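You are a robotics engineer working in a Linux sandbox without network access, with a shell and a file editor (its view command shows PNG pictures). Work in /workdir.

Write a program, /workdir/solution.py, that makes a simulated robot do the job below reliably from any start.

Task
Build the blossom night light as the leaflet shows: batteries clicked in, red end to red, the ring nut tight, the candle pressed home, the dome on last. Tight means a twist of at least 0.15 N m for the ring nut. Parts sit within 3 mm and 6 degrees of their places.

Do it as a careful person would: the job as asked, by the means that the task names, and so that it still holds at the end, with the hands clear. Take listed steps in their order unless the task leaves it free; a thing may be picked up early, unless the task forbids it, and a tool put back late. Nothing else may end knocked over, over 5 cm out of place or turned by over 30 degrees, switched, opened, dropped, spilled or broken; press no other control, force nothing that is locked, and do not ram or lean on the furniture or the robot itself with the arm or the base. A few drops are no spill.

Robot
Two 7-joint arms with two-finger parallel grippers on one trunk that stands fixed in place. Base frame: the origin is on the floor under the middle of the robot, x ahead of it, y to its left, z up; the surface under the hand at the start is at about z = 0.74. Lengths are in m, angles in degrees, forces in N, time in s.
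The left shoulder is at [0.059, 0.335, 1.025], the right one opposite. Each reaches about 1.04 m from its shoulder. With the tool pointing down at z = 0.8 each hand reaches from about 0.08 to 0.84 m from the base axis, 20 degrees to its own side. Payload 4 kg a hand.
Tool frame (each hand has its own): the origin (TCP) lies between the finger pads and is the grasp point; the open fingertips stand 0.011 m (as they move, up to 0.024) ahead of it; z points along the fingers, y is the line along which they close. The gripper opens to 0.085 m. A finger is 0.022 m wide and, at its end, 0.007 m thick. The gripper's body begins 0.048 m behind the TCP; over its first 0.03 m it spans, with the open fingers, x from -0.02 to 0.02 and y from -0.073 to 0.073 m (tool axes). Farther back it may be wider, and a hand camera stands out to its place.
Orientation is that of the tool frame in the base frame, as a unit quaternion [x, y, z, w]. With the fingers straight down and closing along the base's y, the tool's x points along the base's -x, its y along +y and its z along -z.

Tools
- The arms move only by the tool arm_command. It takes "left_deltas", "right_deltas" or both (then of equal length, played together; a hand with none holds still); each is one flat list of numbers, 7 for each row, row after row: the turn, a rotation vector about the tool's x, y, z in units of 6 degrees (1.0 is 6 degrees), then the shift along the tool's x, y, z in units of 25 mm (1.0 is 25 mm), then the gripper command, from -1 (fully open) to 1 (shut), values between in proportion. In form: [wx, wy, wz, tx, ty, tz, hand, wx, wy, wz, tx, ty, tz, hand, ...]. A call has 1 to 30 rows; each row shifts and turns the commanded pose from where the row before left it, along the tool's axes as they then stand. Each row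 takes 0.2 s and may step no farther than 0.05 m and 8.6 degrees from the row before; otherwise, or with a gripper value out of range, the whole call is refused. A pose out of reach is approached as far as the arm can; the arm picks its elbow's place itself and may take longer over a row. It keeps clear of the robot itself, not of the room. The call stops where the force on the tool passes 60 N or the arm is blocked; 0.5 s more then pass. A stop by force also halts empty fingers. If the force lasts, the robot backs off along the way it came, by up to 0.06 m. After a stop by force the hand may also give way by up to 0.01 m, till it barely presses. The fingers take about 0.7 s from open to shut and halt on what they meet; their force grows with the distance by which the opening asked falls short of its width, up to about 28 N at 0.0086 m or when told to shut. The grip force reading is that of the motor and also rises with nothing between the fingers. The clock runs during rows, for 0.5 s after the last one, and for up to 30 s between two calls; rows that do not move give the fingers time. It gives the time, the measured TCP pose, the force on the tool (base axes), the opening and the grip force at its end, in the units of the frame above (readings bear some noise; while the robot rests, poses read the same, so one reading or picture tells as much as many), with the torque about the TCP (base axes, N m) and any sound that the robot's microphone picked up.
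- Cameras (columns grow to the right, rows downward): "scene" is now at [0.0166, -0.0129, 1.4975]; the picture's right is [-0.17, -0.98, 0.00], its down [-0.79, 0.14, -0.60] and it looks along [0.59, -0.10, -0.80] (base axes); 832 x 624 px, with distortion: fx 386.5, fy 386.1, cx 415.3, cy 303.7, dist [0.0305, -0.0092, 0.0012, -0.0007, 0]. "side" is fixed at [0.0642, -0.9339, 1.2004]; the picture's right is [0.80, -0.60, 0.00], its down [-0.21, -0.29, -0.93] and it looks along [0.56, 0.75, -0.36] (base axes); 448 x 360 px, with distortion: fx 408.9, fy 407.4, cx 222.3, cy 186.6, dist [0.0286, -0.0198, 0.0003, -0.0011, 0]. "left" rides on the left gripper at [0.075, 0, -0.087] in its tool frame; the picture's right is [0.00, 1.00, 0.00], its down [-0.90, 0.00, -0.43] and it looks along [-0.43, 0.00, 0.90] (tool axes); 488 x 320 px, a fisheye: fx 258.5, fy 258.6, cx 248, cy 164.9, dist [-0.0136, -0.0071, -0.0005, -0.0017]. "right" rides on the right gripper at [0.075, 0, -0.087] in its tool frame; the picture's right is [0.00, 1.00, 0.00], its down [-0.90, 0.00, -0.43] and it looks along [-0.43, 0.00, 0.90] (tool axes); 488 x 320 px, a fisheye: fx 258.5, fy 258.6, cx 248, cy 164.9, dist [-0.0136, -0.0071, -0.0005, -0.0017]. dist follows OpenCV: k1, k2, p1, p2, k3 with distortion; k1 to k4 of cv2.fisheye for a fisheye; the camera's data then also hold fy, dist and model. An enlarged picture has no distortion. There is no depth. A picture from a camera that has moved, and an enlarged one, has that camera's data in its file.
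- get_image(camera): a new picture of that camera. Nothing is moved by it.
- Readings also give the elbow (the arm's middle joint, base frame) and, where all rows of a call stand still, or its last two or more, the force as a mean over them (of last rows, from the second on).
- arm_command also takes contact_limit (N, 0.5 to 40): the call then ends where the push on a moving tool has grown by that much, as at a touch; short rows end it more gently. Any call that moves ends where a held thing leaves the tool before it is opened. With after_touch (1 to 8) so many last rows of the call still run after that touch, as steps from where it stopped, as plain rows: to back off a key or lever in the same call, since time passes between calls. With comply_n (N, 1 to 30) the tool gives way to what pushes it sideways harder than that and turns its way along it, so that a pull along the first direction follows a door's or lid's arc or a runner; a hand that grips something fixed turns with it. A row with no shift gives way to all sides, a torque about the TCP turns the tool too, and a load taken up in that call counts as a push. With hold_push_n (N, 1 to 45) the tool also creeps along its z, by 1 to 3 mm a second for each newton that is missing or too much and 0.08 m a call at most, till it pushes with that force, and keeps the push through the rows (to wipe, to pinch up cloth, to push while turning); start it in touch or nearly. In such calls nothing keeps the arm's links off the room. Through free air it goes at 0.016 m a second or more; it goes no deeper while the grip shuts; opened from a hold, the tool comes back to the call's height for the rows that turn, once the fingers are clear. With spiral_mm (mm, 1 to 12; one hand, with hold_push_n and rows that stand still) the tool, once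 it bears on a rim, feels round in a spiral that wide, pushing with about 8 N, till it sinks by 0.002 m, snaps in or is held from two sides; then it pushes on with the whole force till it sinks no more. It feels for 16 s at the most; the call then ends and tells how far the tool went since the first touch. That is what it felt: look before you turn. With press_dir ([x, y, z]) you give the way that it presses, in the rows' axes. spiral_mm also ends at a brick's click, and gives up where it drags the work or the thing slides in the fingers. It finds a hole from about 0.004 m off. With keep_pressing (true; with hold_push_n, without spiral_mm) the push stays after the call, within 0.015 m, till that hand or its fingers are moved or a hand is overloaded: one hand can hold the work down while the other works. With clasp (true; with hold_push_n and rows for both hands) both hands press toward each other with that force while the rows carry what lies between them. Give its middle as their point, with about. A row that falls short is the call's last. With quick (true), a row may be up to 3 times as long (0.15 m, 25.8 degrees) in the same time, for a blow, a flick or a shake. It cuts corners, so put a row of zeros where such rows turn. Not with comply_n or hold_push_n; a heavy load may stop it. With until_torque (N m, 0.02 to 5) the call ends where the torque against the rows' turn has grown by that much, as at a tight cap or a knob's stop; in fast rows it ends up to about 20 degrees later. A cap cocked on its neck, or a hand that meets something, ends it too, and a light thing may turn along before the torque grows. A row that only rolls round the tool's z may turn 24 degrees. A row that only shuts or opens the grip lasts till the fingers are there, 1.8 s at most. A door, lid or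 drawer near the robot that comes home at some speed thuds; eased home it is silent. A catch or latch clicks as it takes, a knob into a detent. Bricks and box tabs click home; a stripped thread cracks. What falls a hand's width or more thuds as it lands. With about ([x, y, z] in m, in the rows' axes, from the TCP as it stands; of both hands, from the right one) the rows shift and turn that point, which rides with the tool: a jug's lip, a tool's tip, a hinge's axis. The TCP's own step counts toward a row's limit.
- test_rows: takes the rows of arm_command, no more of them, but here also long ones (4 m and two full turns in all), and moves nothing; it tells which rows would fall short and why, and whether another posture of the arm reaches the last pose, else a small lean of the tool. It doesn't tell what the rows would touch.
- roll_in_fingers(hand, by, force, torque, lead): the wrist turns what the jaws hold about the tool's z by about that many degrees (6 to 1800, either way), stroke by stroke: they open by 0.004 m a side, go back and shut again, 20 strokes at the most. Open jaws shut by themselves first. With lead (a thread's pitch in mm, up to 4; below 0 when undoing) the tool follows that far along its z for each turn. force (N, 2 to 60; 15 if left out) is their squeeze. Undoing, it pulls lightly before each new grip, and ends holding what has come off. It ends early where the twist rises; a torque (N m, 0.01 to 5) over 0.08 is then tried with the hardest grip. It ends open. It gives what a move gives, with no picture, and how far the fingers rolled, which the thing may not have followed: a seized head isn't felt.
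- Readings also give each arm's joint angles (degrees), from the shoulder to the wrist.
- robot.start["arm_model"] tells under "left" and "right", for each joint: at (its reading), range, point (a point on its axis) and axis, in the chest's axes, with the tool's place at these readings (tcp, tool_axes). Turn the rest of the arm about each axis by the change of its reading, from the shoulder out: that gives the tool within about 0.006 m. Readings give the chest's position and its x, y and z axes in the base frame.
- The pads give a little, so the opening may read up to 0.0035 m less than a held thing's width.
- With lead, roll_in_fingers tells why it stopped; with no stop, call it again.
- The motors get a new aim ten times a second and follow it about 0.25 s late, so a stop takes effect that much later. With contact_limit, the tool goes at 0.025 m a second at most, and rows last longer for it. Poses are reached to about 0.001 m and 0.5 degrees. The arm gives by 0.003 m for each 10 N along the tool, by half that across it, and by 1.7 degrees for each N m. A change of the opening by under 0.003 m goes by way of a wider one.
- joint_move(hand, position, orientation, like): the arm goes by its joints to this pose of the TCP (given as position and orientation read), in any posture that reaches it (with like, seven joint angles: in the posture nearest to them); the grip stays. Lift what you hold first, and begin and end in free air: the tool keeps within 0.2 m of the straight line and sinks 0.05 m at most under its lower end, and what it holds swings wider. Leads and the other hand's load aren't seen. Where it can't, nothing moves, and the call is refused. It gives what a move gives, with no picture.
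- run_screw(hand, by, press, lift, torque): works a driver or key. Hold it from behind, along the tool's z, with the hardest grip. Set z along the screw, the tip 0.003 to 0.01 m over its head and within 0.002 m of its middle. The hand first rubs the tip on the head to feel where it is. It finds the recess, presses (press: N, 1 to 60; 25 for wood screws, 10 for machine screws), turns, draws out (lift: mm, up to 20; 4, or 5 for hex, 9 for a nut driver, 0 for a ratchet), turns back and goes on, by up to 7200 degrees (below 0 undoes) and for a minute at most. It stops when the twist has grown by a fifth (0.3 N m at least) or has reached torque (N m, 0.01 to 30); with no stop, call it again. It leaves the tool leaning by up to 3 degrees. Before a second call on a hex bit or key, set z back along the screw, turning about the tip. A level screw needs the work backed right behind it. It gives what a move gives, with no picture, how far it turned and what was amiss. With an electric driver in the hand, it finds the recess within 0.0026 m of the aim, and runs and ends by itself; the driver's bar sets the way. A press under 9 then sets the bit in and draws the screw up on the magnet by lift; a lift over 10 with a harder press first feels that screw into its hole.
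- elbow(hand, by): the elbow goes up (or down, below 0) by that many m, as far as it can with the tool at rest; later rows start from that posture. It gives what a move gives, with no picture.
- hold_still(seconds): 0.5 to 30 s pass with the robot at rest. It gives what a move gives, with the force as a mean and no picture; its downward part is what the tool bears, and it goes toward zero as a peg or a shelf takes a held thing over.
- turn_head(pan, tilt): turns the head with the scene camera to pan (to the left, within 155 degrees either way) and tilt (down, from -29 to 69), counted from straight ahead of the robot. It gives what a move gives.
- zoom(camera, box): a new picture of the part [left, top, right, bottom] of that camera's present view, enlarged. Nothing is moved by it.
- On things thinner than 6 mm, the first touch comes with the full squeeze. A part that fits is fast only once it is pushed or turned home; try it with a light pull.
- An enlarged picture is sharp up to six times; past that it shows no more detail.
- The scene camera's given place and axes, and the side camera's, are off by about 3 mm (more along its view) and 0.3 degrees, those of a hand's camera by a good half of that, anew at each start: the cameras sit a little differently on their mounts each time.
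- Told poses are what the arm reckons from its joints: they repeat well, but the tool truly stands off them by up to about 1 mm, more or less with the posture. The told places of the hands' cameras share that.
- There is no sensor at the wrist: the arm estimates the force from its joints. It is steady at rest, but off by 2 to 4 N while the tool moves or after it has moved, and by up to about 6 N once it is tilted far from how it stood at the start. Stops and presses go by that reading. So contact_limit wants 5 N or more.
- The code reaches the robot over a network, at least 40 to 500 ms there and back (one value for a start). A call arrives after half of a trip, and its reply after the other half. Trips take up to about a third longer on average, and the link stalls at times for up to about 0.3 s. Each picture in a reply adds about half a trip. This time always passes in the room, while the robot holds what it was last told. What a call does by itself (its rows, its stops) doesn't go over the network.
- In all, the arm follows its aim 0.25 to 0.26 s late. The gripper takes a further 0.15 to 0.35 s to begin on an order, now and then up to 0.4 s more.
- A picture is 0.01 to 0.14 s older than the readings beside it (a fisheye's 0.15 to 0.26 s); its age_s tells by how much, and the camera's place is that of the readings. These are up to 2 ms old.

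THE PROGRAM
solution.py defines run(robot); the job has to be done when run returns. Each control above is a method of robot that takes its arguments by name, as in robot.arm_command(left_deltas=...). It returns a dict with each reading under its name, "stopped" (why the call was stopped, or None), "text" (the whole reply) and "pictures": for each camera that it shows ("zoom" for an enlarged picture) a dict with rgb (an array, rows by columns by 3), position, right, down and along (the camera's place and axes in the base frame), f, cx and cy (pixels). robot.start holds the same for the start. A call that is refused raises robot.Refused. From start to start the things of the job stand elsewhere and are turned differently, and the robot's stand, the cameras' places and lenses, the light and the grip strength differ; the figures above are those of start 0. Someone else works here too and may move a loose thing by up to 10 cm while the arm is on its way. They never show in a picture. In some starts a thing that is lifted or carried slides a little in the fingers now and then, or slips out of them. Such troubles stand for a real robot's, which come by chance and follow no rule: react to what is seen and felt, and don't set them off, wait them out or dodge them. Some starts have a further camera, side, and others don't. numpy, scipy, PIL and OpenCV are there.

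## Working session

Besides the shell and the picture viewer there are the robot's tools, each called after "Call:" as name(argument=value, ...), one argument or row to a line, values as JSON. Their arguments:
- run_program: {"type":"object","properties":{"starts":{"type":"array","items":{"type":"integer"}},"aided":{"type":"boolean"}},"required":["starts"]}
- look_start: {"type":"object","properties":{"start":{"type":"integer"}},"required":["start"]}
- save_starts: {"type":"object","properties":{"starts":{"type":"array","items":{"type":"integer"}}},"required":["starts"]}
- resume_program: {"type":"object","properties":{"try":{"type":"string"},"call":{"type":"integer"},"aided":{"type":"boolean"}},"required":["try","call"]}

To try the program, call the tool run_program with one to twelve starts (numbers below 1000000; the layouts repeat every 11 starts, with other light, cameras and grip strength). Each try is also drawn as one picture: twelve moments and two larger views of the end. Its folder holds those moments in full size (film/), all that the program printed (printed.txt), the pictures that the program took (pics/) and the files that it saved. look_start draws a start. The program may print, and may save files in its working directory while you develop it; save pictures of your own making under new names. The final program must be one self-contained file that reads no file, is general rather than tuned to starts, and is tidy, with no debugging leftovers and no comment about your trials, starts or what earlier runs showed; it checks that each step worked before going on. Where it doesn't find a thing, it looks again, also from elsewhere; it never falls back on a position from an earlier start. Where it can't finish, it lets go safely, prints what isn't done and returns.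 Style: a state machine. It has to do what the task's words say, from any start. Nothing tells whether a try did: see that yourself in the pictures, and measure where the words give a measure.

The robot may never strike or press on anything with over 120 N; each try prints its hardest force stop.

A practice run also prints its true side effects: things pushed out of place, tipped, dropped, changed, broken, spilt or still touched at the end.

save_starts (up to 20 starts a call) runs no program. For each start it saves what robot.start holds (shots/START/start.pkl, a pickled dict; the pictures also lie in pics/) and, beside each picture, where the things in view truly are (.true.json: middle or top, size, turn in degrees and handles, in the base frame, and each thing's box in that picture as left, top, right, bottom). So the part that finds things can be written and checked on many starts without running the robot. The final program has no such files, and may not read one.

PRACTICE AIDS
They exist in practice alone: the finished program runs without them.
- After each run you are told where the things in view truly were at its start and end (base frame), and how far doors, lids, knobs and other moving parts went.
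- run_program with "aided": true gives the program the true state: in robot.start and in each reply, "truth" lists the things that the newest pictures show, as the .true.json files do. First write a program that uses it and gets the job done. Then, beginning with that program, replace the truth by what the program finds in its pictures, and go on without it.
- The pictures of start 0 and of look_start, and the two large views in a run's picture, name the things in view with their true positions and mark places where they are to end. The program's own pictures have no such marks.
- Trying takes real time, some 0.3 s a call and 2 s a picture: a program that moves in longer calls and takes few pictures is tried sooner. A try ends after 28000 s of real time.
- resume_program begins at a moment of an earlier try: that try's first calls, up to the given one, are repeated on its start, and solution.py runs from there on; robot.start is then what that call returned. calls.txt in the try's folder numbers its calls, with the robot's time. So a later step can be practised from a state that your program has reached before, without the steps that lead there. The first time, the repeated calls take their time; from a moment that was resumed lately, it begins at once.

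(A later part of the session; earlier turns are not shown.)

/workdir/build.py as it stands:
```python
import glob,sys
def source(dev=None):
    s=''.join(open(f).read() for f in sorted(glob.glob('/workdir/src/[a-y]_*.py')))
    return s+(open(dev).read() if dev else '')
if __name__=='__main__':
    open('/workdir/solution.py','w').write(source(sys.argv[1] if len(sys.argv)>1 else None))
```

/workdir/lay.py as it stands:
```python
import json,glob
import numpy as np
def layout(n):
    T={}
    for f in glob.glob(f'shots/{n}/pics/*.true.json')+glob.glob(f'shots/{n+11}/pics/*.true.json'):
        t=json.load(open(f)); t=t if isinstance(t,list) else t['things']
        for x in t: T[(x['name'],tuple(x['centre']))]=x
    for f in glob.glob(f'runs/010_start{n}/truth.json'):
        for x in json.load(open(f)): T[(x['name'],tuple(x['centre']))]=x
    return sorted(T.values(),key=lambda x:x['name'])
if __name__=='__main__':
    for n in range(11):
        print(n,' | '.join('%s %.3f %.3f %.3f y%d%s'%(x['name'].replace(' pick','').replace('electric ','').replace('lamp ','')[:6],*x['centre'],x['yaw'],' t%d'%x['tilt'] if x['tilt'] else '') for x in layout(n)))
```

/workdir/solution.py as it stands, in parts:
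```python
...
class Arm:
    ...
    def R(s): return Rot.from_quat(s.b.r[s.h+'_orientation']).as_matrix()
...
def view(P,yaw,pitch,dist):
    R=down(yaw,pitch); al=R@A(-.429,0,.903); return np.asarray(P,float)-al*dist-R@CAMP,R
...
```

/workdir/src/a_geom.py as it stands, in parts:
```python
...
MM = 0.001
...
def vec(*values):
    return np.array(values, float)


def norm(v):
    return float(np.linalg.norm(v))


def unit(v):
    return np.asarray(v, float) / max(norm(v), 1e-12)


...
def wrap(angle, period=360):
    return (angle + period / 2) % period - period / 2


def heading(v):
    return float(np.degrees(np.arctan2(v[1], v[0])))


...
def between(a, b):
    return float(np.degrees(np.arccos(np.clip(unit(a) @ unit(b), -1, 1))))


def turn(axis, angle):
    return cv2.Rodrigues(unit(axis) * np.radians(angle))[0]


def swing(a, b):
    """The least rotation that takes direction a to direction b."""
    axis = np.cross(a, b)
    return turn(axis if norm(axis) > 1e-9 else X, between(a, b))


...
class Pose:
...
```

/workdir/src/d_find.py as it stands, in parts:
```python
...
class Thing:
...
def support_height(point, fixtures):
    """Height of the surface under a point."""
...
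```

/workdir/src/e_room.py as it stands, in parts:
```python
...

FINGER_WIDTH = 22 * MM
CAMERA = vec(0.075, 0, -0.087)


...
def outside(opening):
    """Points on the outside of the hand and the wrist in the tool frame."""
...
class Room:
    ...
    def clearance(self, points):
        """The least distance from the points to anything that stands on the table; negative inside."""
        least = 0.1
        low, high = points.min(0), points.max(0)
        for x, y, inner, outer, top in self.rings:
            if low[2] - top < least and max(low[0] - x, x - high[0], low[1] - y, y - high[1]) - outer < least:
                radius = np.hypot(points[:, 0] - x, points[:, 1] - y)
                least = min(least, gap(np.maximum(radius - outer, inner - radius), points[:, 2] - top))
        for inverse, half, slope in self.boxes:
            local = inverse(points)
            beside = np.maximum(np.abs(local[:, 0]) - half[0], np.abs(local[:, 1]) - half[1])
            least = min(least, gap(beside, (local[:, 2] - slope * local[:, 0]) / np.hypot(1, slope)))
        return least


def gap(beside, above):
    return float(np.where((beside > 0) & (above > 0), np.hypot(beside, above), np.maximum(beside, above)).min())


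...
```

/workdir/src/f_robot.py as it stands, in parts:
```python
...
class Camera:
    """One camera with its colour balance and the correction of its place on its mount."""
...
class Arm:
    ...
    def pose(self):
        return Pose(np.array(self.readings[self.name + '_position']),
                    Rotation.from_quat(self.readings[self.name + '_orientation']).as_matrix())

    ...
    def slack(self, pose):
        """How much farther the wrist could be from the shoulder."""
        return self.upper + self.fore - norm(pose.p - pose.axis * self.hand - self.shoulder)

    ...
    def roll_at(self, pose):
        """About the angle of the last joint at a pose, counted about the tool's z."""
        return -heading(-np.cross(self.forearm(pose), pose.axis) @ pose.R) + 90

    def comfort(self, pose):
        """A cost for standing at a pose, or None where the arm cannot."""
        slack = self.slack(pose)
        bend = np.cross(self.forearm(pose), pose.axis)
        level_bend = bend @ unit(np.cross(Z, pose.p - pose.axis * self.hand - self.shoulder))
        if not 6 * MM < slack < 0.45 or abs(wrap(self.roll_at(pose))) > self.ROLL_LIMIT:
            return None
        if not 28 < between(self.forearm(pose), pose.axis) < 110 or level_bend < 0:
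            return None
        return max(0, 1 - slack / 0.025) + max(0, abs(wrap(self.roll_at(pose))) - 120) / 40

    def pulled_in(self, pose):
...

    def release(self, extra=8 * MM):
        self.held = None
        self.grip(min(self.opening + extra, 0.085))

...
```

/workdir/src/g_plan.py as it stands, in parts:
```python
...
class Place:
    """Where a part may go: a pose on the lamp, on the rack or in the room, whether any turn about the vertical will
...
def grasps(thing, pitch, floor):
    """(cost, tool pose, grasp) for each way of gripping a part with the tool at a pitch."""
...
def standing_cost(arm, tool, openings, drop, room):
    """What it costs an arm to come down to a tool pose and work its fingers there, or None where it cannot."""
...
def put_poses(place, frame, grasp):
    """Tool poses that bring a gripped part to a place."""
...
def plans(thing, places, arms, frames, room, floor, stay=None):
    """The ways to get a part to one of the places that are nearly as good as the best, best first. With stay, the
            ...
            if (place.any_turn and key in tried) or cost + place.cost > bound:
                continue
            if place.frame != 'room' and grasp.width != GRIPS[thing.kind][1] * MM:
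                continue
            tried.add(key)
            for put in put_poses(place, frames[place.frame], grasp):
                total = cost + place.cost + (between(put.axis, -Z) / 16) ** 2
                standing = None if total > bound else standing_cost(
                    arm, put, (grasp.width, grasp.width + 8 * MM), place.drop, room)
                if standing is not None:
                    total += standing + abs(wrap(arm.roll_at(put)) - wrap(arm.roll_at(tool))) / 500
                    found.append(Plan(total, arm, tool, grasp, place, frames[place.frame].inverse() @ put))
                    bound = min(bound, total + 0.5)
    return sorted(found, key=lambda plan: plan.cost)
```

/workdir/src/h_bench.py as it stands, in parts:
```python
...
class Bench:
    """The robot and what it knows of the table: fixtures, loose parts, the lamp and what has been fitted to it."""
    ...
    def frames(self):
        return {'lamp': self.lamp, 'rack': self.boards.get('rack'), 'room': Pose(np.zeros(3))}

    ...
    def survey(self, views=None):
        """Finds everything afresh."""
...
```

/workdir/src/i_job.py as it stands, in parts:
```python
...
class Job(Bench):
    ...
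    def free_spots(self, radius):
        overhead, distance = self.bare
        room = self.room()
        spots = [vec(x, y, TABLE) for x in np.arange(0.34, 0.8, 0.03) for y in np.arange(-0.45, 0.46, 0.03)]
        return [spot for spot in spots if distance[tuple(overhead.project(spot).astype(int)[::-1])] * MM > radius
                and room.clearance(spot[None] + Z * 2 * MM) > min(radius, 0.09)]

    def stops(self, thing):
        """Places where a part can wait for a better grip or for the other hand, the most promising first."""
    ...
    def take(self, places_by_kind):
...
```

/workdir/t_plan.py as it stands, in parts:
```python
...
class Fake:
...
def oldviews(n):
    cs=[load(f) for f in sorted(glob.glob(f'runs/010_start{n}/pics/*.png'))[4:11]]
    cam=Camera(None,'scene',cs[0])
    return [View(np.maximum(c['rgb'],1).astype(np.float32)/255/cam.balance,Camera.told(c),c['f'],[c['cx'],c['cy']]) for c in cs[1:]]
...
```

```bash
cd /workdir; python3 - <<'E'
import re
def sub(f,a,b,cnt=1):
    s=open(f).read(); assert a in s,(f,a); open(f,'w').write(s.replace(a,b) if cnt==0 else s.replace(a,b,cnt))
sub('src/a_geom.py','''def norm(v):
    return float(np.linalg.norm(v))
''','''def norm(v):
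    return float(np.dot(v, v)) ** 0.5


def cross(a, b):
    return vec(a[1] * b[2] - a[2] * b[1], a[2] * b[0] - a[0] * b[2], a[0] * b[1] - a[1] * b[0])
''')
sub('src/a_geom.py',"    return float(np.degrees(np.arccos(np.clip(unit(a) @ unit(b), -1, 1))))","    return float(np.degrees(np.arctan2(norm(cross(a, b)), np.dot(a, b))))")
import glob
for f in glob.glob('src/*.py'):
    s=open(f).read(); open(f,'w').write(s.replace('np.cross(','cross('))
sub('src/e_room.py','''        """The least distance from the points to anything that stands on the table; negative inside."""
        least = 0.1
        low, high = points.min(0), points.max(0)
        for x, y, inner, outer, top in self.rings:
            if low[2] - top < least and max(low[0] - x, x - high[0], low[1] - y, y - high[1]) - outer < least:
                radius = np.hypot(points[:, 0] - x, points[:, 1] - y)
                least = min(least, gap(np.maximum(radius - outer, inner - radius), points[:, 2] - top))
        for inverse, half, slope in self.boxes:
            local = inverse(points)
            beside = np.maximum(np.abs(local[:, 0]) - half[0], np.abs(local[:, 1]) - half[1])
            least = min(least, gap(beside, (local[:, 2] - slope * local[:, 0]) / np.hypot(1, slope)))
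        return least
''','''        """The least distance, up to AMPLE, from the points to what stands on the table; negative inside."""
        least = AMPLE
        for inverse, half, slope in self.boxes:
            x, y, z = inverse(points).T
            beside = np.maximum(np.abs(x) - half[0], np.abs(y) - half[1])
            least = min(least, gap(beside, (z - slope * x) / np.hypot(1, slope)))
        low, high = points.min(0), points.max(0)
        apart = np.maximum(low[:2] - self.rings[:, :2], self.rings[:, :2] - high[:2]).max(1) - self.rings[:, 3]
        x, y, inner, outer, top = self.rings[np.maximum(apart, low[2] - self.rings[:, 4]) < least].T
        if len(top):
            points = points[points[:, 2] < top.max() + AMPLE]
            radius = np.sqrt((points[:, :1] - x) ** 2 + (points[:, 1:2] - y) ** 2)
            least = min(least, gap(np.maximum(radius - outer, inner - radius), points[:, 2:] - top))
        return least
''')
sub('src/e_room.py','''    return float(np.where((beside > 0) & (above > 0), np.hypot(beside, above), np.maximum(beside, above)).min())''',
'''    outer = np.maximum(beside, 0) ** 2 + np.maximum(above, 0) ** 2
    return float(np.sqrt(outer.min()) + min(np.maximum(beside, above).min(), 0))''')
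sub('src/e_room.py','FINGER_WIDTH = 22 * MM\nCAMERA = vec(0.075, 0, -0.087)\n','FINGER_WIDTH = 22 * MM\nAMPLE = 30 * MM\n')
sub('src/f_robot.py','''        slack = self.slack(pose)
        bend = cross(self.forearm(pose), pose.axis)
        level_bend = bend @ unit(cross(Z, pose.p - pose.axis * self.hand - self.shoulder))
        if not 6 * MM < slack < 0.45 or abs(wrap(self.roll_at(pose))) > self.ROLL_LIMIT:
            return None
        if not 28 < between(self.forearm(pose), pose.axis) < 110 or level_bend < 0:
            return None
        return max(0, 1 - slack / 0.025) + max(0, abs(wrap(self.roll_at(pose))) - 120) / 40
''','''        slack = self.slack(pose)
        if not 6 * MM < slack < 0.45:
            return None
        forearm, roll = self.forearm(pose), abs(self.roll_at(pose))
        bent_down = cross(forearm, pose.axis) @ cross(Z, forearm) > 0
        if roll > self.ROLL_LIMIT or not bent_down or not 28 < between(forearm, pose.axis) < 110:
            return None
        return max(0, 1 - slack / 0.025) + max(0, roll - 120) / 40
''')
sub('src/f_robot.py',"        return -heading(-cross(self.forearm(pose), pose.axis) @ pose.R) + 90","        return wrap(90 - heading(cross(pose.axis, self.forearm(pose)) @ pose.R))")
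for f in ('src/f_robot.py','src/g_plan.py'):
    s=open(f).read(); s=re.sub(r'wrap\((self|arm)\.roll_at\((\w+)\)\)',r'\1.roll_at(\2)',s); open(f,'w').write(s)
E
grep -n roll_at src/*.py; grep -n "CAMERA" src/*.py; cat t_b.py; python3 -m cProfile -s tottime t_plan.py 2 | head -30
```

```text
src/f_robot.py:136:    def roll_at(self, pose):
src/f_robot.py:145:        forearm, roll = self.forearm(pose), abs(self.roll_at(pose))
src/f_robot.py:195:        drift = np.unwrap(np.radians([self.roll_at(base(k)) for k in np.linspace(0, 1, 8)]))
src/f_robot.py:198:        spin += 360 * round((self.roll_at(end) - arrival - spin) / 360)
src/f_robot.py:201:        before = spin - during if abs(self.roll) > abs(self.roll_at(end)) else 0
src/g_plan.py:107:                rolling = abs(arm.roll_at(tool) - arm.roll) / (500 if stay is None else 60)
src/g_plan.py:123:                    total += standing + abs(arm.roll_at(put) - arm.roll_at(tool)) / 500
import sys; sys.argv=sys.argv[:1]
exec(open('t_plan.py').read())
J=Job(Fake(2)); J.survey(oldviews(2))
th=[t for t in J.loose if t.kind=='battery'][0]
print(th.pose.p,th.pose.R)
room=J.room(th)
for lean in (8,12,16,20):
  for i,holder in enumerate(HOLDERS):
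    pl=Place('lamp', Pose(holder, turn(Y, lean * np.sign(holder[0])) @ turn(Z, 90) @ turn(Y, 90)), False, 25)
    for c,tool,g in list(grasps(th,0,TABLE))[:4:2]:
        for put in put_poses(pl,J.lamp,g):
            print(lean,i,put.p,put.axis,[round(room.clearance(put(outside(w)))*1e3,1) for w in (.014,.022)],J.arms[1].comfort(put),round(wrap(J.arms[1].roll_at(put))))
import cProfile,pstats
cProfile.run("J.plan_for(th,[pl],J.arms)",'/tmp/p'); pstats.Stats('/tmp/p').sort_stats('cumtime').print_stats(12)
2 survey 12.3 14 [array([0.9308, 1.    , 0.9822], dtype=float32), array([0.9635, 1.    , 0.9457], dtype=float32)]
    NONE battery[ 0.4258 -0.2104  0.747 ] | NONE battery[0.4179 0.118  0.747 ] | deck(0.54,-0.41) r c0.5 t0->lamp t0 | nut(0.40,0.07) r c0.3 t0->lamp t0 | candle(0.52,0.14) r c0.1 t0->lamp t0 | leaf(0.42,-0.10) r c0.2 t0->lamp t0 | leaf(0.72,-0.04) r c0.9 t8->lamp t8 | leaf(0.74,0.25) l c0.5 t0->lamp t0 | leaf(0.82,0.16) l c2.8 t16->lamp t16 | pink(0.32,-0.11) l c3.2 t8->lamp t8 | yellow(0.47,0.25) r c3.3 t8->lamp t8 | pink(0.59,0.24) r c4.2 t16->lamp t16 | NONE yellow[0.5891 0.0362 0.7425] | dome(0.72,-0.50) r c0.3 t0->lamp t0
         4224937 function calls (4085613 primitive calls) in 27.979 seconds

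   Ordered by: internal time

   ncalls  tottime  percall  cumtime  percall filename:lineno(function)
   183651    3.452    0.000    3.452    0.000 {method 'reduce' of 'numpy.ufunc' objects}
    12646    3.347    0.000    7.200    0.001 <string>:730(clearance)
     6089    1.839    0.000    1.839    0.000 {GaussianBlur}
    91115    1.519    0.000    1.559    0.000 <string>:82(__call__)
   252001    1.252    0.000    1.321    0.000 <string>:28(norm)
    59239    1.229    0.000    1.822    0.000 <string>:747(gap)
    61797    0.983    0.000    0.983    0.000 {Rodrigues}
     6801    0.975    0.000    3.352    0.000 <string>:355(draw)
     7149    0.715    0.000    0.715    0.000 {resize}
    34505    0.685    0.000    2.889    0.000 <string>:890(forearm)
   161237    0.521    0.000    1.128    0.000 <string>:36(unit)
      180    0.507    0.003    0.507    0.003 {warpPerspective}
   144085    0.477    0.000    0.751    0.000 <string>:32(cross)
     9907    0.350    0.000    0.352    0.000 <string>:224(project)
    55798    0.344    0.000    1.595    0.000 <string>:64(turn)
    19186    0.338    0.000    0.338    0.000 {method 'astype' of 'numpy.ndarray' objects}
       87    0.294    0.003    0.294    0.003 {method 'decode' of 'ImagingDecoder' objects}
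      128    0.274    0.002    5.472    0.043 <string>:383(fit)
    44586    0.258    0.000    0.258    0.000 {fillConvexPoly}
   163016    0.236    0.000    0.256    0.000 {built-in method numpy.array}
    93/90    0.219    0.002    0.226    0.003 {built-in method _imp.create_dynamic}
    24978    0.214    0.000    0.466    0.000 <string>:60(between)
  537/536    0.210    0.000    1.415    0.003 <string>:260(mask)
```

```bash
cd /workdir; python3 -c "
from lay import layout
for x in layout(2): print(x)
"; ls runs | tr '\n' ' '; cat runs/013*/calls.txt | head -20; python3 lay.py | cut -c1-600
```

```text
{'name': 'battery', 'centre': [0.42, 0.111, 0.747], 'size': [0.014, 0.05, 0.014], 'yaw': -24.0, 'tilt': 126, 'foot_top_z': [0.737, 0.757]}
{'name': 'battery', 'centre': [0.425, -0.213, 0.747], 'size': [0.014, 0.05, 0.014], 'yaw': 38.0, 'tilt': 0, 'foot_top_z': [0.74, 0.754]}
{'name': 'blossom pick', 'centre': [0.597, 0.237, 0.766], 'size': [0.041, 0.039, 0.051], 'yaw': -19.0, 'tilt': 0, 'foot_top_z': [0.74, 0.791]}
{'name': 'blossom pick', 'centre': [0.473, 0.249, 0.766], 'size': [0.041, 0.039, 0.051], 'yaw': -137.0, 'tilt': 0, 'foot_top_z': [0.74, 0.791]}
{'name': 'blossom pick', 'centre': [0.326, -0.117, 0.766], 'size': [0.041, 0.039, 0.051], 'yaw': 74.0, 'tilt': 0, 'foot_top_z': [0.74, 0.791]}
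{'name': 'blossom pick', 'centre': [0.564, 0.039, 0.753], 'size': [0.041, 0.039, 0.051], 'yaw': -167.0, 'tilt': 63, 'foot_top_z': [0.719, 0.788]}
{'name': 'blossom pick', 'centre': [0.597, 0.236, 0.766], 'size': [0.041, 0.039, 0.051], 'yaw': -19.0, 'tilt': 0, 'foot_top_z': [0.74, 0.791], 'box': [290, 144, 318, 170]}
{'name': 'cell rest', 'centre': [0.515, 0.045, 0.75], 'size': [0.23, 0.075, 0.02], 'yaw': -90.0, 'tilt': 0, 'foot_top_z': [0.74, 0.76], 'box': [104, 69, 252, 124]}
{'name': 'deck', 'centre': [0.54, -0.413, 0.751], 'size': [0.15, 0.15, 0.022], 'yaw': -85.0, 'tilt': 0, 'foot_top_z': [0.74, 0.762]}
{'name': 'dome', 'centre': [0.72, -0.508, 0.817], 'size': [0.16, 0.16, 0.155], 'yaw': -80.0, 'tilt': 0, 'foot_top_z': [0.74, 0.895]}
{'name': 'dome', 'centre': [0.719, -0.509, 0.817], 'size': [0.16, 0.16, 0.155], 'yaw': -80.0, 'tilt': 0, 'foot_top_z': [0.74, 0.895], 'box': [-34, 166, 28, 249]}
{'name': 'electric candle', 'centre': [0.515, 0.135, 0.791], 'size': [0.021, 0.021, 0.084], 'yaw': 90.0, 'tilt': 0, 'foot_top_z': [0.748, 0.833]}
{'name': 'lamp base', 'centre': [0.575, -0.2, 0.772], 'size': [0.18, 0.18, 0.064], 'yaw': -90.0, 'tilt': 0, 'foot_top_z': [0.74, 0.804]}
{'name': 'leaf pick', 'centre': [0.814, 0.156, 0.762], 'size': [0.03, 0.029, 0.044], 'yaw': 165.0, 'tilt': 0, 'foot_top_z': [0.74, 0.784]}
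{'name': 'leaf pick', 'centre': [0.718, -0.047, 0.762], 'size': [0.03, 0.029, 0.044], 'yaw': -176.0, 'tilt': 0, 'foot_top_z': [0.74, 0.784]}
{'name': 'leaf pick', 'centre': [0.421, -0.1, 0.762], 'size': [0.03, 0.029, 0.044], 'yaw': 155.0, 'tilt': 0, 'foot_top_z': [0.74, 0.784]}
{'name': 'leaf pick', 'centre': [0.736, 0.241, 0.762], 'size': [0.03, 0.029, 0.044], 'yaw': -8.0, 'tilt': 0, 'foot_top_z': [0.74, 0.784]}
{'name': 'leaf pick', 'centre': [0.814, 0.155, 0.762], 'size': [0.03, 0.029, 0.044], 'yaw': 165.0, 'tilt': 0, 'foot_top_z': [0.74, 0.784], 'box': [239, 246, 254, 265]}
{'name': 'leaf pick', 'centre': [0.736, 0.24, 0.762], 'size': [0.03, 0.029, 0.044], 'yaw': -8.0, 'tilt': 0, 'foot_top_z': [0.74, 0.784], 'box': [289, 214, 307, 237]}
{'name': 'ring nut', 'centre': [0.406, 0.065, 0.745], 'size': [0.032, 0.032, 0.011], 'yaw': -174.0, 'tilt': 0, 'foot_top_z': [0.74, 0.751]}
002_start7 003_start7 004_start7 005_start2 006_start2 007_start2 008_start2 009_start2 010_start0 010_start1 010_start10 010_start2 010_start3 010_start4 010_start5 010_start6 010_start7 010_start8 010_start9 011_start2 012_start2 013_start2 1 3.8 s arm_command
2 6.8 s arm_command
3 6.9 s get_image
4 14.3 s arm_command
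5 15.5 s arm_command
6 16.9 s arm_command
7 18.3 s arm_command
8 25.1 s arm_command
9 27.1 s arm_command
10 29.9 s arm_command
11 30.9 s arm_command
12 31.9 s arm_command
13 32.9 s arm_command
14 34.0 s arm_command
15 35.6 s arm_command
16 35.7 s get_image
17 40.7 s arm_command
18 42.1 s arm_command
19 43.5 s arm_command
20 48.8 s arm_command
0 batter 0.450 -0.065 0.747 y-19 t119 | batter 0.388 0.077 0.747 y-126 | blosso 0.628 0.257 0.766 y108 | blosso 0.717 0.017 0.751 y-122 t70 | blosso 0.476 -0.149 0.766 y-148 | blosso 0.480 0.257 0.766 y114 | cell r 0.516 0.031 0.750 y-91 | deck 0.467 -0.400 0.751 y83 | dome 0.655 -0.491 0.817 y-95 | candle 0.517 0.121 0.791 y89 | base 0.643 -0.197 0.772 y-91 | leaf 0.363 0.161 0.762 y-103 | leaf 0.776 0.053 0.762 y-121 | leaf 0.466 -0.228 0.762 y78 | leaf 0.664 0.086 0.770 y-91 | ring n 0.729 0.112 0.745 y120
1 batter 0.406 0.070 0.747 y-144 | batter 0.379 0.283 0.747 y-5 | blosso 0.616 0.100 0.774 y43 | blosso 0.438 0.367 0.766 y118 | blosso 0.827 0.226 0.766 y166 | blosso 0.627 0.400 0.766 y102 | cell r 0.515 0.195 0.750 y-90 | deck 0.470 -0.293 0.751 y163 | dome 0.694 -0.363 0.817 y-84 | candle 0.515 0.285 0.791 y90 | base 0.582 -0.044 0.772 y-88 | leaf 0.773 0.285 0.762 y170 | leaf 0.719 0.045 0.762 y-7 | leaf 0.723 -0.133 0.762 y28 | leaf 0.684 0.227 0.770 y-90 | leaf 0.723 -0.134 0.762 y28 | night  0.870 -0.050 0.873 y-90 | ring n 0.515 0.173 0.751 y-29
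2 batter 0.420 0.111 0.747 y-24 t126 | batter 0.425 -0.213 0.747 y38 | blosso 0.597 0.237 0.766 y-19 | blosso 0.473 0.249 0.766 y-137 | blosso 0.326 -0.117 0.766 y74 | blosso 0.564 0.039 0.753 y-167 t63 | blosso 0.597 0.236 0.766 y-19 | cell r 0.515 0.045 0.750 y-90 | deck 0.540 -0.413 0.751 y-85 | dome 0.720 -0.508 0.817 y-80 | dome 0.719 -0.509 0.817 y-80 | candle 0.515 0.135 0.791 y90 | base 0.575 -0.200 0.772 y-90 | leaf 0.814 0.156 0.762 y165 | leaf 0.718 -0.047 0.762 y-176 | leaf 0.421 -0.100 0.762 y155 | leaf 0.736 0.241 0.762 y-8 | leaf 0.814 0.155 0.762 y165 | leaf 0.736 0.240 0.762 y
3 batter 0.783 -0.006 0.747 y-163 | batter 0.626 0.242 0.747 y3 | batter 0.783 -0.005 0.747 y-163 | batter 0.625 0.243 0.747 y3 | blosso 0.677 0.215 0.766 y166 | blosso 0.403 0.128 0.766 y-173 | blosso 0.717 -0.345 0.766 y-33 | blosso 0.436 -0.215 0.766 y-79 | blosso 0.403 0.129 0.766 y-173 | blosso 0.717 -0.344 0.766 y-33 | blosso 0.437 -0.215 0.766 y-79 | cell r 0.565 0.045 0.750 y-90 | deck 0.524 -0.431 0.751 y63 | dome 0.745 -0.475 0.817 y-90 | candle 0.565 0.135 0.791 y90 | base 0.644 -0.202 0.772 y-86 | base 0.644 -0.201 0.772 y-86 | leaf 0.748 0.240 0.762 y59 | leaf 0.830 0.059 0.762 y-
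4 batter 0.409 0.026 0.747 y15 | batter 0.847 0.043 0.747 y108 | blosso 0.755 0.121 0.766 y43 | blosso 0.595 0.229 0.766 y-61 | blosso 0.719 -0.157 0.766 y-148 | blosso 0.416 0.169 0.766 y49 | cell r 0.533 0.051 0.750 y-92 | deck 0.449 -0.403 0.751 y-171 | dome 0.682 -0.453 0.817 y-98 | candle 0.536 0.141 0.791 y88 | base 0.575 -0.200 0.772 y-90 | leaf 0.779 0.203 0.762 y18 | leaf 0.616 0.013 0.770 y-90 | leaf 0.437 -0.126 0.762 y162 | leaf 0.702 -0.258 0.762 y81 | ring n 0.375 -0.183 0.745 y156
5 batter 0.842 0.296 0.747 y-56 | batter 0.414 0.262 0.747 y-40 | blosso 0.554 0.335 0.766 y5 | blosso 0.783 0.219 0.766 y90 | blosso 0.727 -0.119 0.766 y-126 | blosso 0.639 0.268 0.751 y79 t70 | cell r 0.515 0.145 0.750 y-90 | deck 0.472 -0.342 0.751 y54 | dome 0.693 -0.410 0.817 y-97 | candle 0.515 0.235 0.791 y90 | base 0.582 -0.102 0.772 y-90 | leaf 0.734 0.159 0.762 y48 | leaf 0.416 0.073 0.762 y28 | leaf 0.737 0.008 0.762 y94 | leaf 0.365 0.337 0.762 y-16 | ring n 0.423 0.185 0.745 y-161
6 batter 0.540 0.037 0.753 y64 | batter 0.584 0.327 0.747 y105 | blosso 0.767 0.294 0.766 y146 | blosso 0.751 -0.018 0.766 y-31 | blosso 0.843 0.170 0.766 y39 | blosso 0.423 0.117 0.766 y147 | cell r 0.559 0.136 0.750 y-90 | deck 0.537 -0.389 0.751 y-72 | dome 0.737 -0.364 0.817 y-87 | candle 0.559 0.226 0.791 y90 | base 0.617 -0.096 0.772 y-91 | leaf 0.638 0.211 0.762 y-135 | leaf 0.481 -0.057 0.762 y13 | leaf 0.777 0.163 0.762 y-85 | leaf 0.695 -0.231 0.762 y-49 | ring n 0.475 0.297 0.745 y153
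7 batter 0.852 0.066 0.747 y-22 | batter 0.794 0.085 0.747 y-153 | blosso 0.716 -0.055 0.766 y-57 | blosso 0.727 -0.212 0.766 y-127 | blosso 0.421 0.017 0.766 y-142 | blosso 0.678 0.194 0.766 y118 | cell r 0.515 0.045 0.750 y-90 | deck 0.487 -0.429 0.751 y4 | dome 0.693 -0.513 0.817 y-89 | candle 0.515 0.135 0.791 y90 | base 0.576 -0.187 0.772 y-93 | leaf 0.502 0.204 0.762 y139 | leaf 0.596 0.261 0.762 y29 | leaf 0.732 -0.346 0.762 y82 | leaf 0.337 0.148 0.762 y-162 | ring n 0.403 -0.293 0.745 y-176
8 batter 0.476 0.299 0.747 y130 | batter 0.489 0.086 0.747 y-50 t61 | blosso 0.753 0.244 0.766 y-20 | blosso 0.761 -0.037 0.766 y28 | blosso 0.665 0.051 0.774 y-87 | blosso 0.424 0.191 0.766 y-105 t1 | cell r 0.566 0.131 0.750 y-91 | deck 0.507 -0.336 0.751 y-159 | dome 0.736 -0.376 0.817 y-90 | candle 0.567 0.221 0.791 y89 | base 0.625 -0.100 0.772 y-90 | leaf 0.664 0.359 0.762 y38 | leaf 0.451 -0.093 0.762 y19 | leaf 0.716 -0.230 0.762 y-89 | leaf 0.559 0.322 0.762 y-58 | ring n 0.816 0.171 0.745 y171
9 batter 0.578 0.090 0.753 y-163 | batter 0.607 0.252 0.747 y-116 | blosso 0.923 0.203 0.766 y140 | blosso 0.594 0.331 0.766 y103 | blosso 0.440 0.087 0.766 y96 | blosso 0.461 -0.062 0.766 y-83 | cell r 0.575 0.094 0.750 y-96 | deck 0.450 -0.207 0.751 y81 | dome 0.650 -0.461 0.817 y0 | candle 0.584 0.184 0.791 y84 | base 0.695 -0.136 0.772 y-3 | leaf 0.828 0.128 0.762 y-76 | leaf 0.693 0.289 0.762 y-115 | leaf 0.433 0.192 0.762 y150 | leaf 0.785 0.192 0.762 y116 | ring n 0.556 -0.079 0.745 y-162
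10 batter 0.764 0.331 0.747 y136 | batter 0.883 0.236 0.747 y35 | blosso 0.522 0.298 0.766 y83 | blosso 0.731 -0.070 0.766 y11 | blosso 0.603 -0.266 0.766 y86 | blosso 0.607 0.154 0.774 y-91 | cell r 0.515 0.145 0.750 y-90 | deck 0.451 -0.379 0.751 y154 | dome 0.766 -0.413 0.817 y-93 | candle 0.515 0.235 0.791 y90 | base 0.593 -0.131 0.772 y-88 | leaf 0.668 0.331 0.762 y-4 | leaf 0.713 0.261 0.749 y118 t74 | leaf 0.668 -0.289 0.762 y67 | leaf 0.426 0.225 0.762 y-155 | ring n 0.395 0.087 0.745 y-66
```

```bash
cd /workdir; cat > ov.py <<'E'


# ---- development overlay
import time as _time, traceback as _tb
_LOG = open('log.txt', 'w', buffering=1)
_S = {'truth': [], 'call': 0, 'pic': 0, 't': 0, 'all': {}}
def log(*a): print(*a, file=_LOG)
def fv(v, k=1000, d=1): return '[' + ' '.join(f'{x*k:.{d}f}' for x in v) + ']'
_NAME = {'pink': 'blossom pick', 'yellow': 'blossom pick', 'leaf': 'leaf pick', 'battery': 'battery', 'nut': 'ring nut', 'candle': 'electric candle', 'deck': 'deck', 'dome': 'dome', 'base': 'lamp base'}
_MID = {'pink': 25.5, 'yellow': 25.5, 'leaf': 22, 'battery': 0, 'nut': 5.5, 'candle': 42.5, 'deck': 11, 'dome': 77.5, 'base': 32}
def versus(kind, pose, truth=None):
    c = pose(Z * _MID[kind] * MM)
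    s = f'{kind} {fv(c)} y{pose.yaw:.1f} t{pose.tilt:.1f} h{heading(pose.axis):.0f}'
    ts = [t for t in (truth or _S['truth']) if t['name'] == _NAME[kind]]
    if ts:
        t = min(ts, key=lambda t: norm(np.array(t['centre']) - c))
        s += f" ERR {fv(c - t['centre'])} true y{t['yaw']:.0f} t{t['tilt']}"
    return s
class Spy:
    def __init__(s, robot): s._r = robot; s.start = robot.start; s.Refused = robot.Refused
    def __getattr__(s, name):
        f = getattr(s._r, name)
        def call(**k):
            r = f(**k); _S['call'] += 1
            if 'truth' in r and r.get('pictures'): _S['truth'] = r['truth']
            if r.get('pictures'):
                _S['pic'] += 1; log(f"  #{_S['call']} pic {k.get('camera')}")
            elif 'time' in r:
                _S['t'] = r['time']
                h = 'left' if 'left_deltas' in k else 'right'
                p = Pose(np.array(r[h + '_position']), Rotation.from_quat(r[h + '_orientation']).as_matrix())
                o = {a: b for a, b in k.items() if 'deltas' not in a and a != 'press_dir'}
                n = len(k.get(h + '_deltas', [])) // 7
                extra = ' '.join(l for l in r['text'].split('\n') if l.split(':')[0].strip() not in r and l.strip())[:260]
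                arm = _S['job'].arms[h == 'right'] if 'job' in _S else None
                log(f"  #{_S['call']} {r['time']:.0f}s {h[0]}{n} {fv(p.p)} f{heading(p.R[:,0]):.0f} l{between(p.axis,-Z):.0f} op{r[h+'_opening']*1000:.1f} F{fv(r[h+'_ft_force'],1,0)} j7 {r[h+'_joint angles'][6]:.0f}/{arm.side*arm.roll_at(p) if arm else 0:.0f} {o or ''} {r['stopped'] or ''} {extra}")
            return r
        return call
def _after(cls, name, report):
    f = getattr(cls, name)
    def g(self, *a, **k):
        t0 = _time.process_time(); r = f(self, *a, **k)
        try: report(self, r, _time.process_time() - t0, *a)
        except Exception: log(_tb.format_exc())
        return r
    setattr(cls, name, g)
def _show(j, p, thing):
    if p is None: return f'NO PLAN {thing.kind} {fv(thing.pose.p)}'
    put = j.frames[p.place.frame] @ p.put
    return f'plan {thing.kind} {fv(thing.pose.p, d=0)} t{thing.pose.tilt:.0f} {p.arm.name} c{p.cost:.1f} w{p.grasp.width*1000:.0f} take f{heading(p.take.R[:,0]):.0f} l{between(p.take.axis,-Z):.0f} -> {p.place.frame} {p.place.slot or ""} f{heading(put.R[:,0]):.0f} l{between(put.axis,-Z):.0f}'
_look = Camera.look
def _lk(self, *a):
    v = _look(self, *a)
    if self.name == 'scene':
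        for t in _S['truth']: _S['all'][(t['name'], *np.round(t['centre'], 2))] = t
    return v
Camera.look = _lk
_ov = Bench.overview
def _ovw(self): _S['all'] = {}; return _ov(self)
Bench.overview = _ovw
_after(Bench, 'survey', lambda j, r, dt, *a: log(f'survey {dt:.0f}s boards', {k: (fv(p.p), round(p.yaw, 1)) for k, p in j.boards.items()}, *['\n   ' + versus(t.kind, t.pose, list(_S['all'].values())) + f' s{t.score:.2f}' for t in j.loose + [Thing('base', j.lamp)]]))
_after(Camera, 'calibrate', lambda c, r, dt, s, *a: log('calib', c.name, fv(c.error.p), fv(np.degrees(cv2.Rodrigues(c.error.R)[0].ravel()), 1, 2), [len(x[1]) for x in s], 'place', fv(r.p), round(r.yaw, 1), 'balance', c.balance))
_after(Bench, 'measure', lambda j, r, dt, arm, t, h: log(f'measure {dt:.0f}s', versus(t.kind, t.pose)))
_after(Bench, 'watch_lamp', lambda j, r, dt, *a: log(f'lamp {dt:.0f}s', versus('base', j.lamp), '|', versus('deck', j.lamp + Z * RIM_TOP) if 'deck' in j.fitted else ''))
_after(Bench, 'glance_at_lamp', lambda j, r, dt, *a: log(f'glance {dt:.0f}s', versus('base', j.lamp)))
_after(Bench, 'watch_rack', lambda j, r, dt, *a: log('rack', fv(j.boards['rack'].p), round(j.boards['rack'].yaw, 1)))
_after(Bench, 'watch_load', lambda j, r, dt, arm, *a: log(f'load {r}', versus(arm.held.kind, arm.pose @ arm.held.pose), 'in hand', fv(arm.held.pose.p), fv(arm.held.pose.axis, 1, 3)))
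_after(Job, 'plan_for', lambda j, r, dt, t, *a: log(_show(j, r, t), f'{dt:.0f}s'))
_after(Job, 'sits', lambda j, r, dt, v, t, *a: log('sits', r, versus(t.kind, j.lamp @ t.pose)))
_fit = fit
def fit(matches, *a, **k):
    r = _fit(matches, *a, **k)
    if matches[0].pixels >= 96 and _S.get('job') and _S['job'].head and matches[0].view.pose.p[2] < 1.4: log(f'    fit {matches[0].kind} {r[1]:.2f}')
    return r
for _n in ('prepare', 'fit_battery', 'fit_deck', 'fit_nut', 'tighten', 'fit_candle', 'fit_leaf', 'fit_blossom', 'inspect', 'fit_dome', 'recover', 'finish'):
    def _mk(n, f):
        def g(self):
            log(f"=== {n} at {_S['t']:.0f}s call {_S['call']}")
            try: return f(self)
            except Exception as e:
                log('!!!', repr(e)); 
                if not isinstance(e, Hitch): log(_tb.format_exc())
                raise
        return g
    setattr(Job, _n, _mk(_n, getattr(Job, _n)))
def run(robot):
    j = _S['job'] = Job(Spy(robot))
    j.MAX_HITCHES = 1
    j.run()
    print('robot time', round(_S['t']), 'calls', _S['call'], 'pics', _S['pic'])
E
python3 - <<'E'
def sub(f,a,b):
    s=open(f).read(); assert a in s,(f,a); open(f,'w').write(s.replace(a,b,1))
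sub('src/g_plan.py','(grasp.width, grasp.width + 8 * MM)','(grasp.width, grasp.width + 5 * MM)')
sub('src/f_robot.py','def release(self, extra=8 * MM)','def release(self, extra=7 * MM)')
E
cat > sub.py <<'E'
def sub(f,a,b):
    f=[g for g in __import__('glob').glob(f'/workdir/src/{f}_*.py')][0] if len(f)==1 else f
    s=open(f).read(); assert s.count(a)==1,(f,s.count(a),a); open(f,'w').write(s.replace(a,b,1))
E
python3 t_plan.py 7 2>&1 | tail; python3 build.py ov.py; python3 -c "import ast;ast.parse(open('solution.py').read())"
```

```text
7 survey 6.6 14 [array([0.9554, 1.    , 0.9393], dtype=float32), array([0.9646, 1.    , 0.9372], dtype=float32)]
    NONE battery[0.7964 0.0857 0.747 ] | NONE battery[0.8543 0.0652 0.747 ] | deck(0.49,-0.43) r c0.5 t0->lamp t0 | nut(0.41,-0.30) r c0.3 t0->lamp t0 | candle(0.52,0.14) r c0.1 t0->lamp t0 | leaf(0.34,0.15) r c0.1 t0->lamp t0 | leaf(0.74,-0.35) r c0.3 t0->lamp t0 | leaf(0.51,0.20) r c0.2 t0->lamp t0 | leaf(0.60,0.26) l c2.8 t16->lamp t16 | pink(0.42,0.02) l c3.4 t8->lamp t8 | yellow(0.73,-0.21) r c3.4 t8->lamp t8 | pink(0.71,-0.06) r c3.6 t8->lamp t8 | yellow(0.68,0.19) l c4.0 t16->lamp t16 | dome(0.70,-0.52) r c0.1 t0->lamp t0
```

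```bash
cd /workdir; cat > t_b.py <<'E'
import sys; sys.argv=sys.argv[:1]
exec(open('t_plan.py').read())
J=Job(Fake(2)); J.survey(oldviews(2))
th=[t for t in J.loose if t.kind=='battery'][0]
print(th.pose.p,th.pose.R)
room=J.room(th)
for lean in (8,12,16,20):
  for i,holder in enumerate(HOLDERS):
    pl=Place('lamp', Pose(holder, turn(Y, lean * np.sign(holder[0])) @ turn(Z, 90) @ turn(Y, 90)), False, 25)
    for c,tool,g in list(grasps(th,0,TABLE))[:4:2]:
        for put in put_poses(pl,J.lamp,g):
            P=put(outside(.019)); cs=[room.clearance(p[None]) for p in P]
            print(lean,i,put.p,put.axis,[round(room.clearance(put(outside(w)))*1e3,1) for w in (.014,.019)],J.arms[1].comfort(put),round(J.arms[1].roll_at(put)),J.lamp.inverse()(P[np.argmin(cs)]), outside(.019)[np.argmin(cs)])
E
python3 t_b.py
```

```text
[ 0.4258 -0.2104  0.747 ] [[-0.     -0.7834 -0.6215]
 [ 0.     -0.6215  0.7834]
 [-1.      0.      0.    ]]
8 0 [ 0.5738 -0.156   0.7811] [ 0.0005 -0.1392 -0.9903] [1.8, 0.7] 0.0 45 [-0.0087  0.0043  0.0637] [ 0.0043  0.033  -0.0182]
8 0 [ 0.5738 -0.156   0.7811] [ 0.0005 -0.1392 -0.9903] [1.8, 0.7] 0.3648787058391491 -135 [-0.0087  0.0043  0.0637] [-0.0043 -0.033  -0.0182]
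8 1 [ 0.5741 -0.2336  0.7811] [-0.0005  0.1392 -0.9903] [1.8, 0.7] 0.0 21 [ 0.0087 -0.0043  0.0637] [-0.0043 -0.033  -0.0182]
8 1 [ 0.5741 -0.2336  0.7811] [-0.0005  0.1392 -0.9903] [1.8, 0.7] None -159 [ 0.0087 -0.0043  0.0637] [ 0.0043  0.033  -0.0182]
12 0 [ 0.5738 -0.1546  0.7808] [ 0.0008 -0.2079 -0.9781] [4.3, 1.9] 0.0 48 [-0.0582 -0.011   0.0307] [-0.011  -0.0198  0.0062]
12 0 [ 0.5738 -0.1546  0.7808] [ 0.0008 -0.2079 -0.9781] [4.3, 1.9] 0.294635481574538 -132 [-0.0582 -0.011   0.0307] [0.011  0.0198 0.0062]
12 1 [ 0.5741 -0.235   0.7808] [-0.0008  0.2079 -0.9781] [4.3, 1.9] 0.0 14 [ 0.0582 -0.011   0.0307] [-0.011   0.0198  0.0062]
12 1 [ 0.5741 -0.235   0.7808] [-0.0008  0.2079 -0.9781] [4.3, 1.9] None -166 [0.0582 0.011  0.0307] [-0.011  -0.0198  0.0062]
16 0 [ 0.5738 -0.1532  0.7805] [ 0.001  -0.2756 -0.9613] [3.5, 1.1] 0.0 51 [-0.0589  0.011   0.0291] [ 0.011  -0.0198  0.0062]
16 0 [ 0.5738 -0.1532  0.7805] [ 0.001  -0.2756 -0.9613] [3.5, 1.1] 0.2363141578954128 -129 [-0.0589  0.011   0.0291] [-0.011   0.0198  0.0062]
16 1 [ 0.5741 -0.2364  0.7805] [-0.001   0.2756 -0.9613] [3.5, 1.1] 0.0 8 [0.0589 0.011  0.0291] [0.011  0.0198 0.0062]
16 1 [ 0.5741 -0.2364  0.7805] [-0.001   0.2756 -0.9613] [3.5, 1.1] None -172 [0.0589 0.011  0.0291] [-0.011  -0.0198  0.0062]
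20 0 [ 0.5738 -0.1519  0.7801] [ 0.0013 -0.342  -0.9397] [3.0, 0.6] 0.0 52 [-0.0594  0.011   0.0275] [ 0.011  -0.0198  0.0062]
20 0 [ 0.5738 -0.1519  0.7801] [ 0.0013 -0.342  -0.9397] [3.0, 0.6] 0.18865873435029243 -128 [-0.0594  0.011   0.0275] [-0.011   0.0198  0.0062]
20 1 [ 0.5741 -0.2378  0.7801] [-0.0013  0.342  -0.9397] [3.0, 0.6] 0.0 0 [ 0.0594 -0.011   0.0275] [-0.011   0.0198  0.0062]
20 1 [ 0.5741 -0.2378  0.7801] [-0.0013  0.342  -0.9397] [3.0, 0.6] None -180 [0.0594 0.011  0.0275] [-0.011  -0.0198  0.0062]
```

```bash
cd /workdir; cat >> t_b.py <<'E'
pl=Place('lamp', Pose(holder, turn(Y, 12 * np.sign(holder[0])) @ turn(Z, 90) @ turn(Y, 90)), False, 15)
for c,tool,g in list(grasps(th,0,TABLE))[:4]:
    print(c,tool.p,standing_cost(J.arms[1],tool,(g.opening,g.width),.025,room),[standing_cost(J.arms[1],put,(.014,.019),.035,room) for put in put_poses(pl,J.lamp,g)],g.width,g.opening)
print(plans(th,[pl],J.arms,J.frames,room,TABLE)[:1])
print(support_height(th.middle,J.fixtures))
E
python3 t_b.py | tail -8
```

```text
       [ 0.    ,  0.    , -1.    ]])), grasp=Grasp(kind='battery', pose=Pose(p=array([0.    , 0.    , 0.0203]), R=array([[ 0.,  0.,  1.],
       [ 0., -1.,  0.],
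       [ 1.,  0., -0.]])), point=array([0.    , 0.    , 0.0203]), width=0.014, opening=0.028), place=Place(frame='lamp', pose=Pose(p=array([0.036, 0.   , 0.021]), R=array([[-0.2079, -0.9781,  0.    ],
       [ 0.    ,  0.    ,  1.    ],
       [-0.9781,  0.2079,  0.    ]])), any_turn=False, lean=15, drop=0.035, cost=0.0, slot=None), put=Pose(p=array([ 0.0402, -0.    ,  0.0408]), R=array([[-0.    ,  0.9781, -0.2079],
       [ 1.    , -0.    ,  0.    ],
       [ 0.    , -0.2079, -0.9781]])))]
0.74
```

```bash
cd /workdir; cat > t_b.py <<'E'
import sys; sys.argv=sys.argv[:1]
exec(open('t_plan.py').read())
J=Job(Fake(7)); J.survey(oldviews(7))
for th in [t for t in J.loose if t.kind=='battery']:
  print(th.pose.p,heading(th.pose.axis))
  room=J.room(th)
  st=J.stops(th); print(len(st),[s.pose.p for s in st[::4]],len(J.free_spots(.065)),len(J.free_spots(.045)))
  for pitch in (16,-16,24,-24,32,-32):
    print(pitch,[(a.name[0],round(heading(tool.R[:,0])),round(a.slack(tool)*1e3),a.comfort(tool),round(room.clearance(tool(outside(.028)))*1e3)) for c,tool,g in grasps(th,pitch,TABLE) for a in J.arms if a.slack(tool)>0])
E
python3 t_b.py | cut -c1-500
```

```text
[0.7964 0.0857 0.747 ] -59.65335687872503
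0 [] 0 0
16 [('l', 120, 22, 0.5206249548986437, 30), ('l', 120, 22, 0.5206249548986437, 30), ('l', 105, 3, None, 30), ('l', 135, 37, None, 29), ('l', 150, 45, None, 30), ('l', -150, 12, 0.5214312632040432, 20)]
-16 [('l', -60, 22, 0.11083046795209572, 26), ('l', -60, 22, 0.11083046795209572, 26), ('l', -75, 3, None, 28), ('l', -45, 37, 0.0, 26), ('l', -30, 45, 0.0, 28), ('l', 30, 12, 0.5214312632040432, 20)]
24 [('l', 120, 53, 0.268114381560639, 21), ('l', 120, 53, 0.268114381560639, 21), ('l', 105, 23, 0.06578905618215636, 30), ('l', 135, 75, None, 15), ('l', 150, 89, None, 18), ('l', -150, 37, 0.0, 20), ('r', -150, 18, None, 20)]
-24 [('l', -60, 53, 0.0, 30), ('l', -60, 53, 0.0, 30), ('l', -75, 23, 0.06578905618215636, 30), ('l', -45, 75, 0.0, 30), ('l', -30, 89, 0.0, 30), ('l', 30, 37, 0.0, 20), ('r', 30, 18, 0.264700859895143, 20)]
32 [('l', 120, 80, 0.0, 13), ('l', 120, 80, 0.0, 13), ('l', 105, 40, 0.0, 30), ('l', 135, 111, None, 2), ('l', 150, 130, None, 6), ('l', -150, 59, 0.0, 15), ('r', -150, 60, None, 15)]
-32 [('l', -60, 80, 0.0, 30), ('l', -60, 80, 0.0, 30), ('l', -75, 40, 0.0, 30), ('l', -45, 111, None, 30), ('l', -30, 130, None, 30), ('l', 30, 59, 0.0, 19), ('r', 30, 60, 0.0, 19)]
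[0.8543 0.0652 0.747 ] 66.27745764471001
0 [] 0 0
16 []
-16 []
24 [('l', 156, 29, None, 10)]
-24 [('l', -24, 29, 0.0, 10)]
32 [('r', -144, 17, None, -22), ('r', -129, 1, None, -30), ('l', 156, 70, None, 13)]
-32 [('r', 36, 17, 0.30729742308496366, -22), ('r', 51, 1, None, -30), ('l', -24, 70, 0.0, 13)]
```

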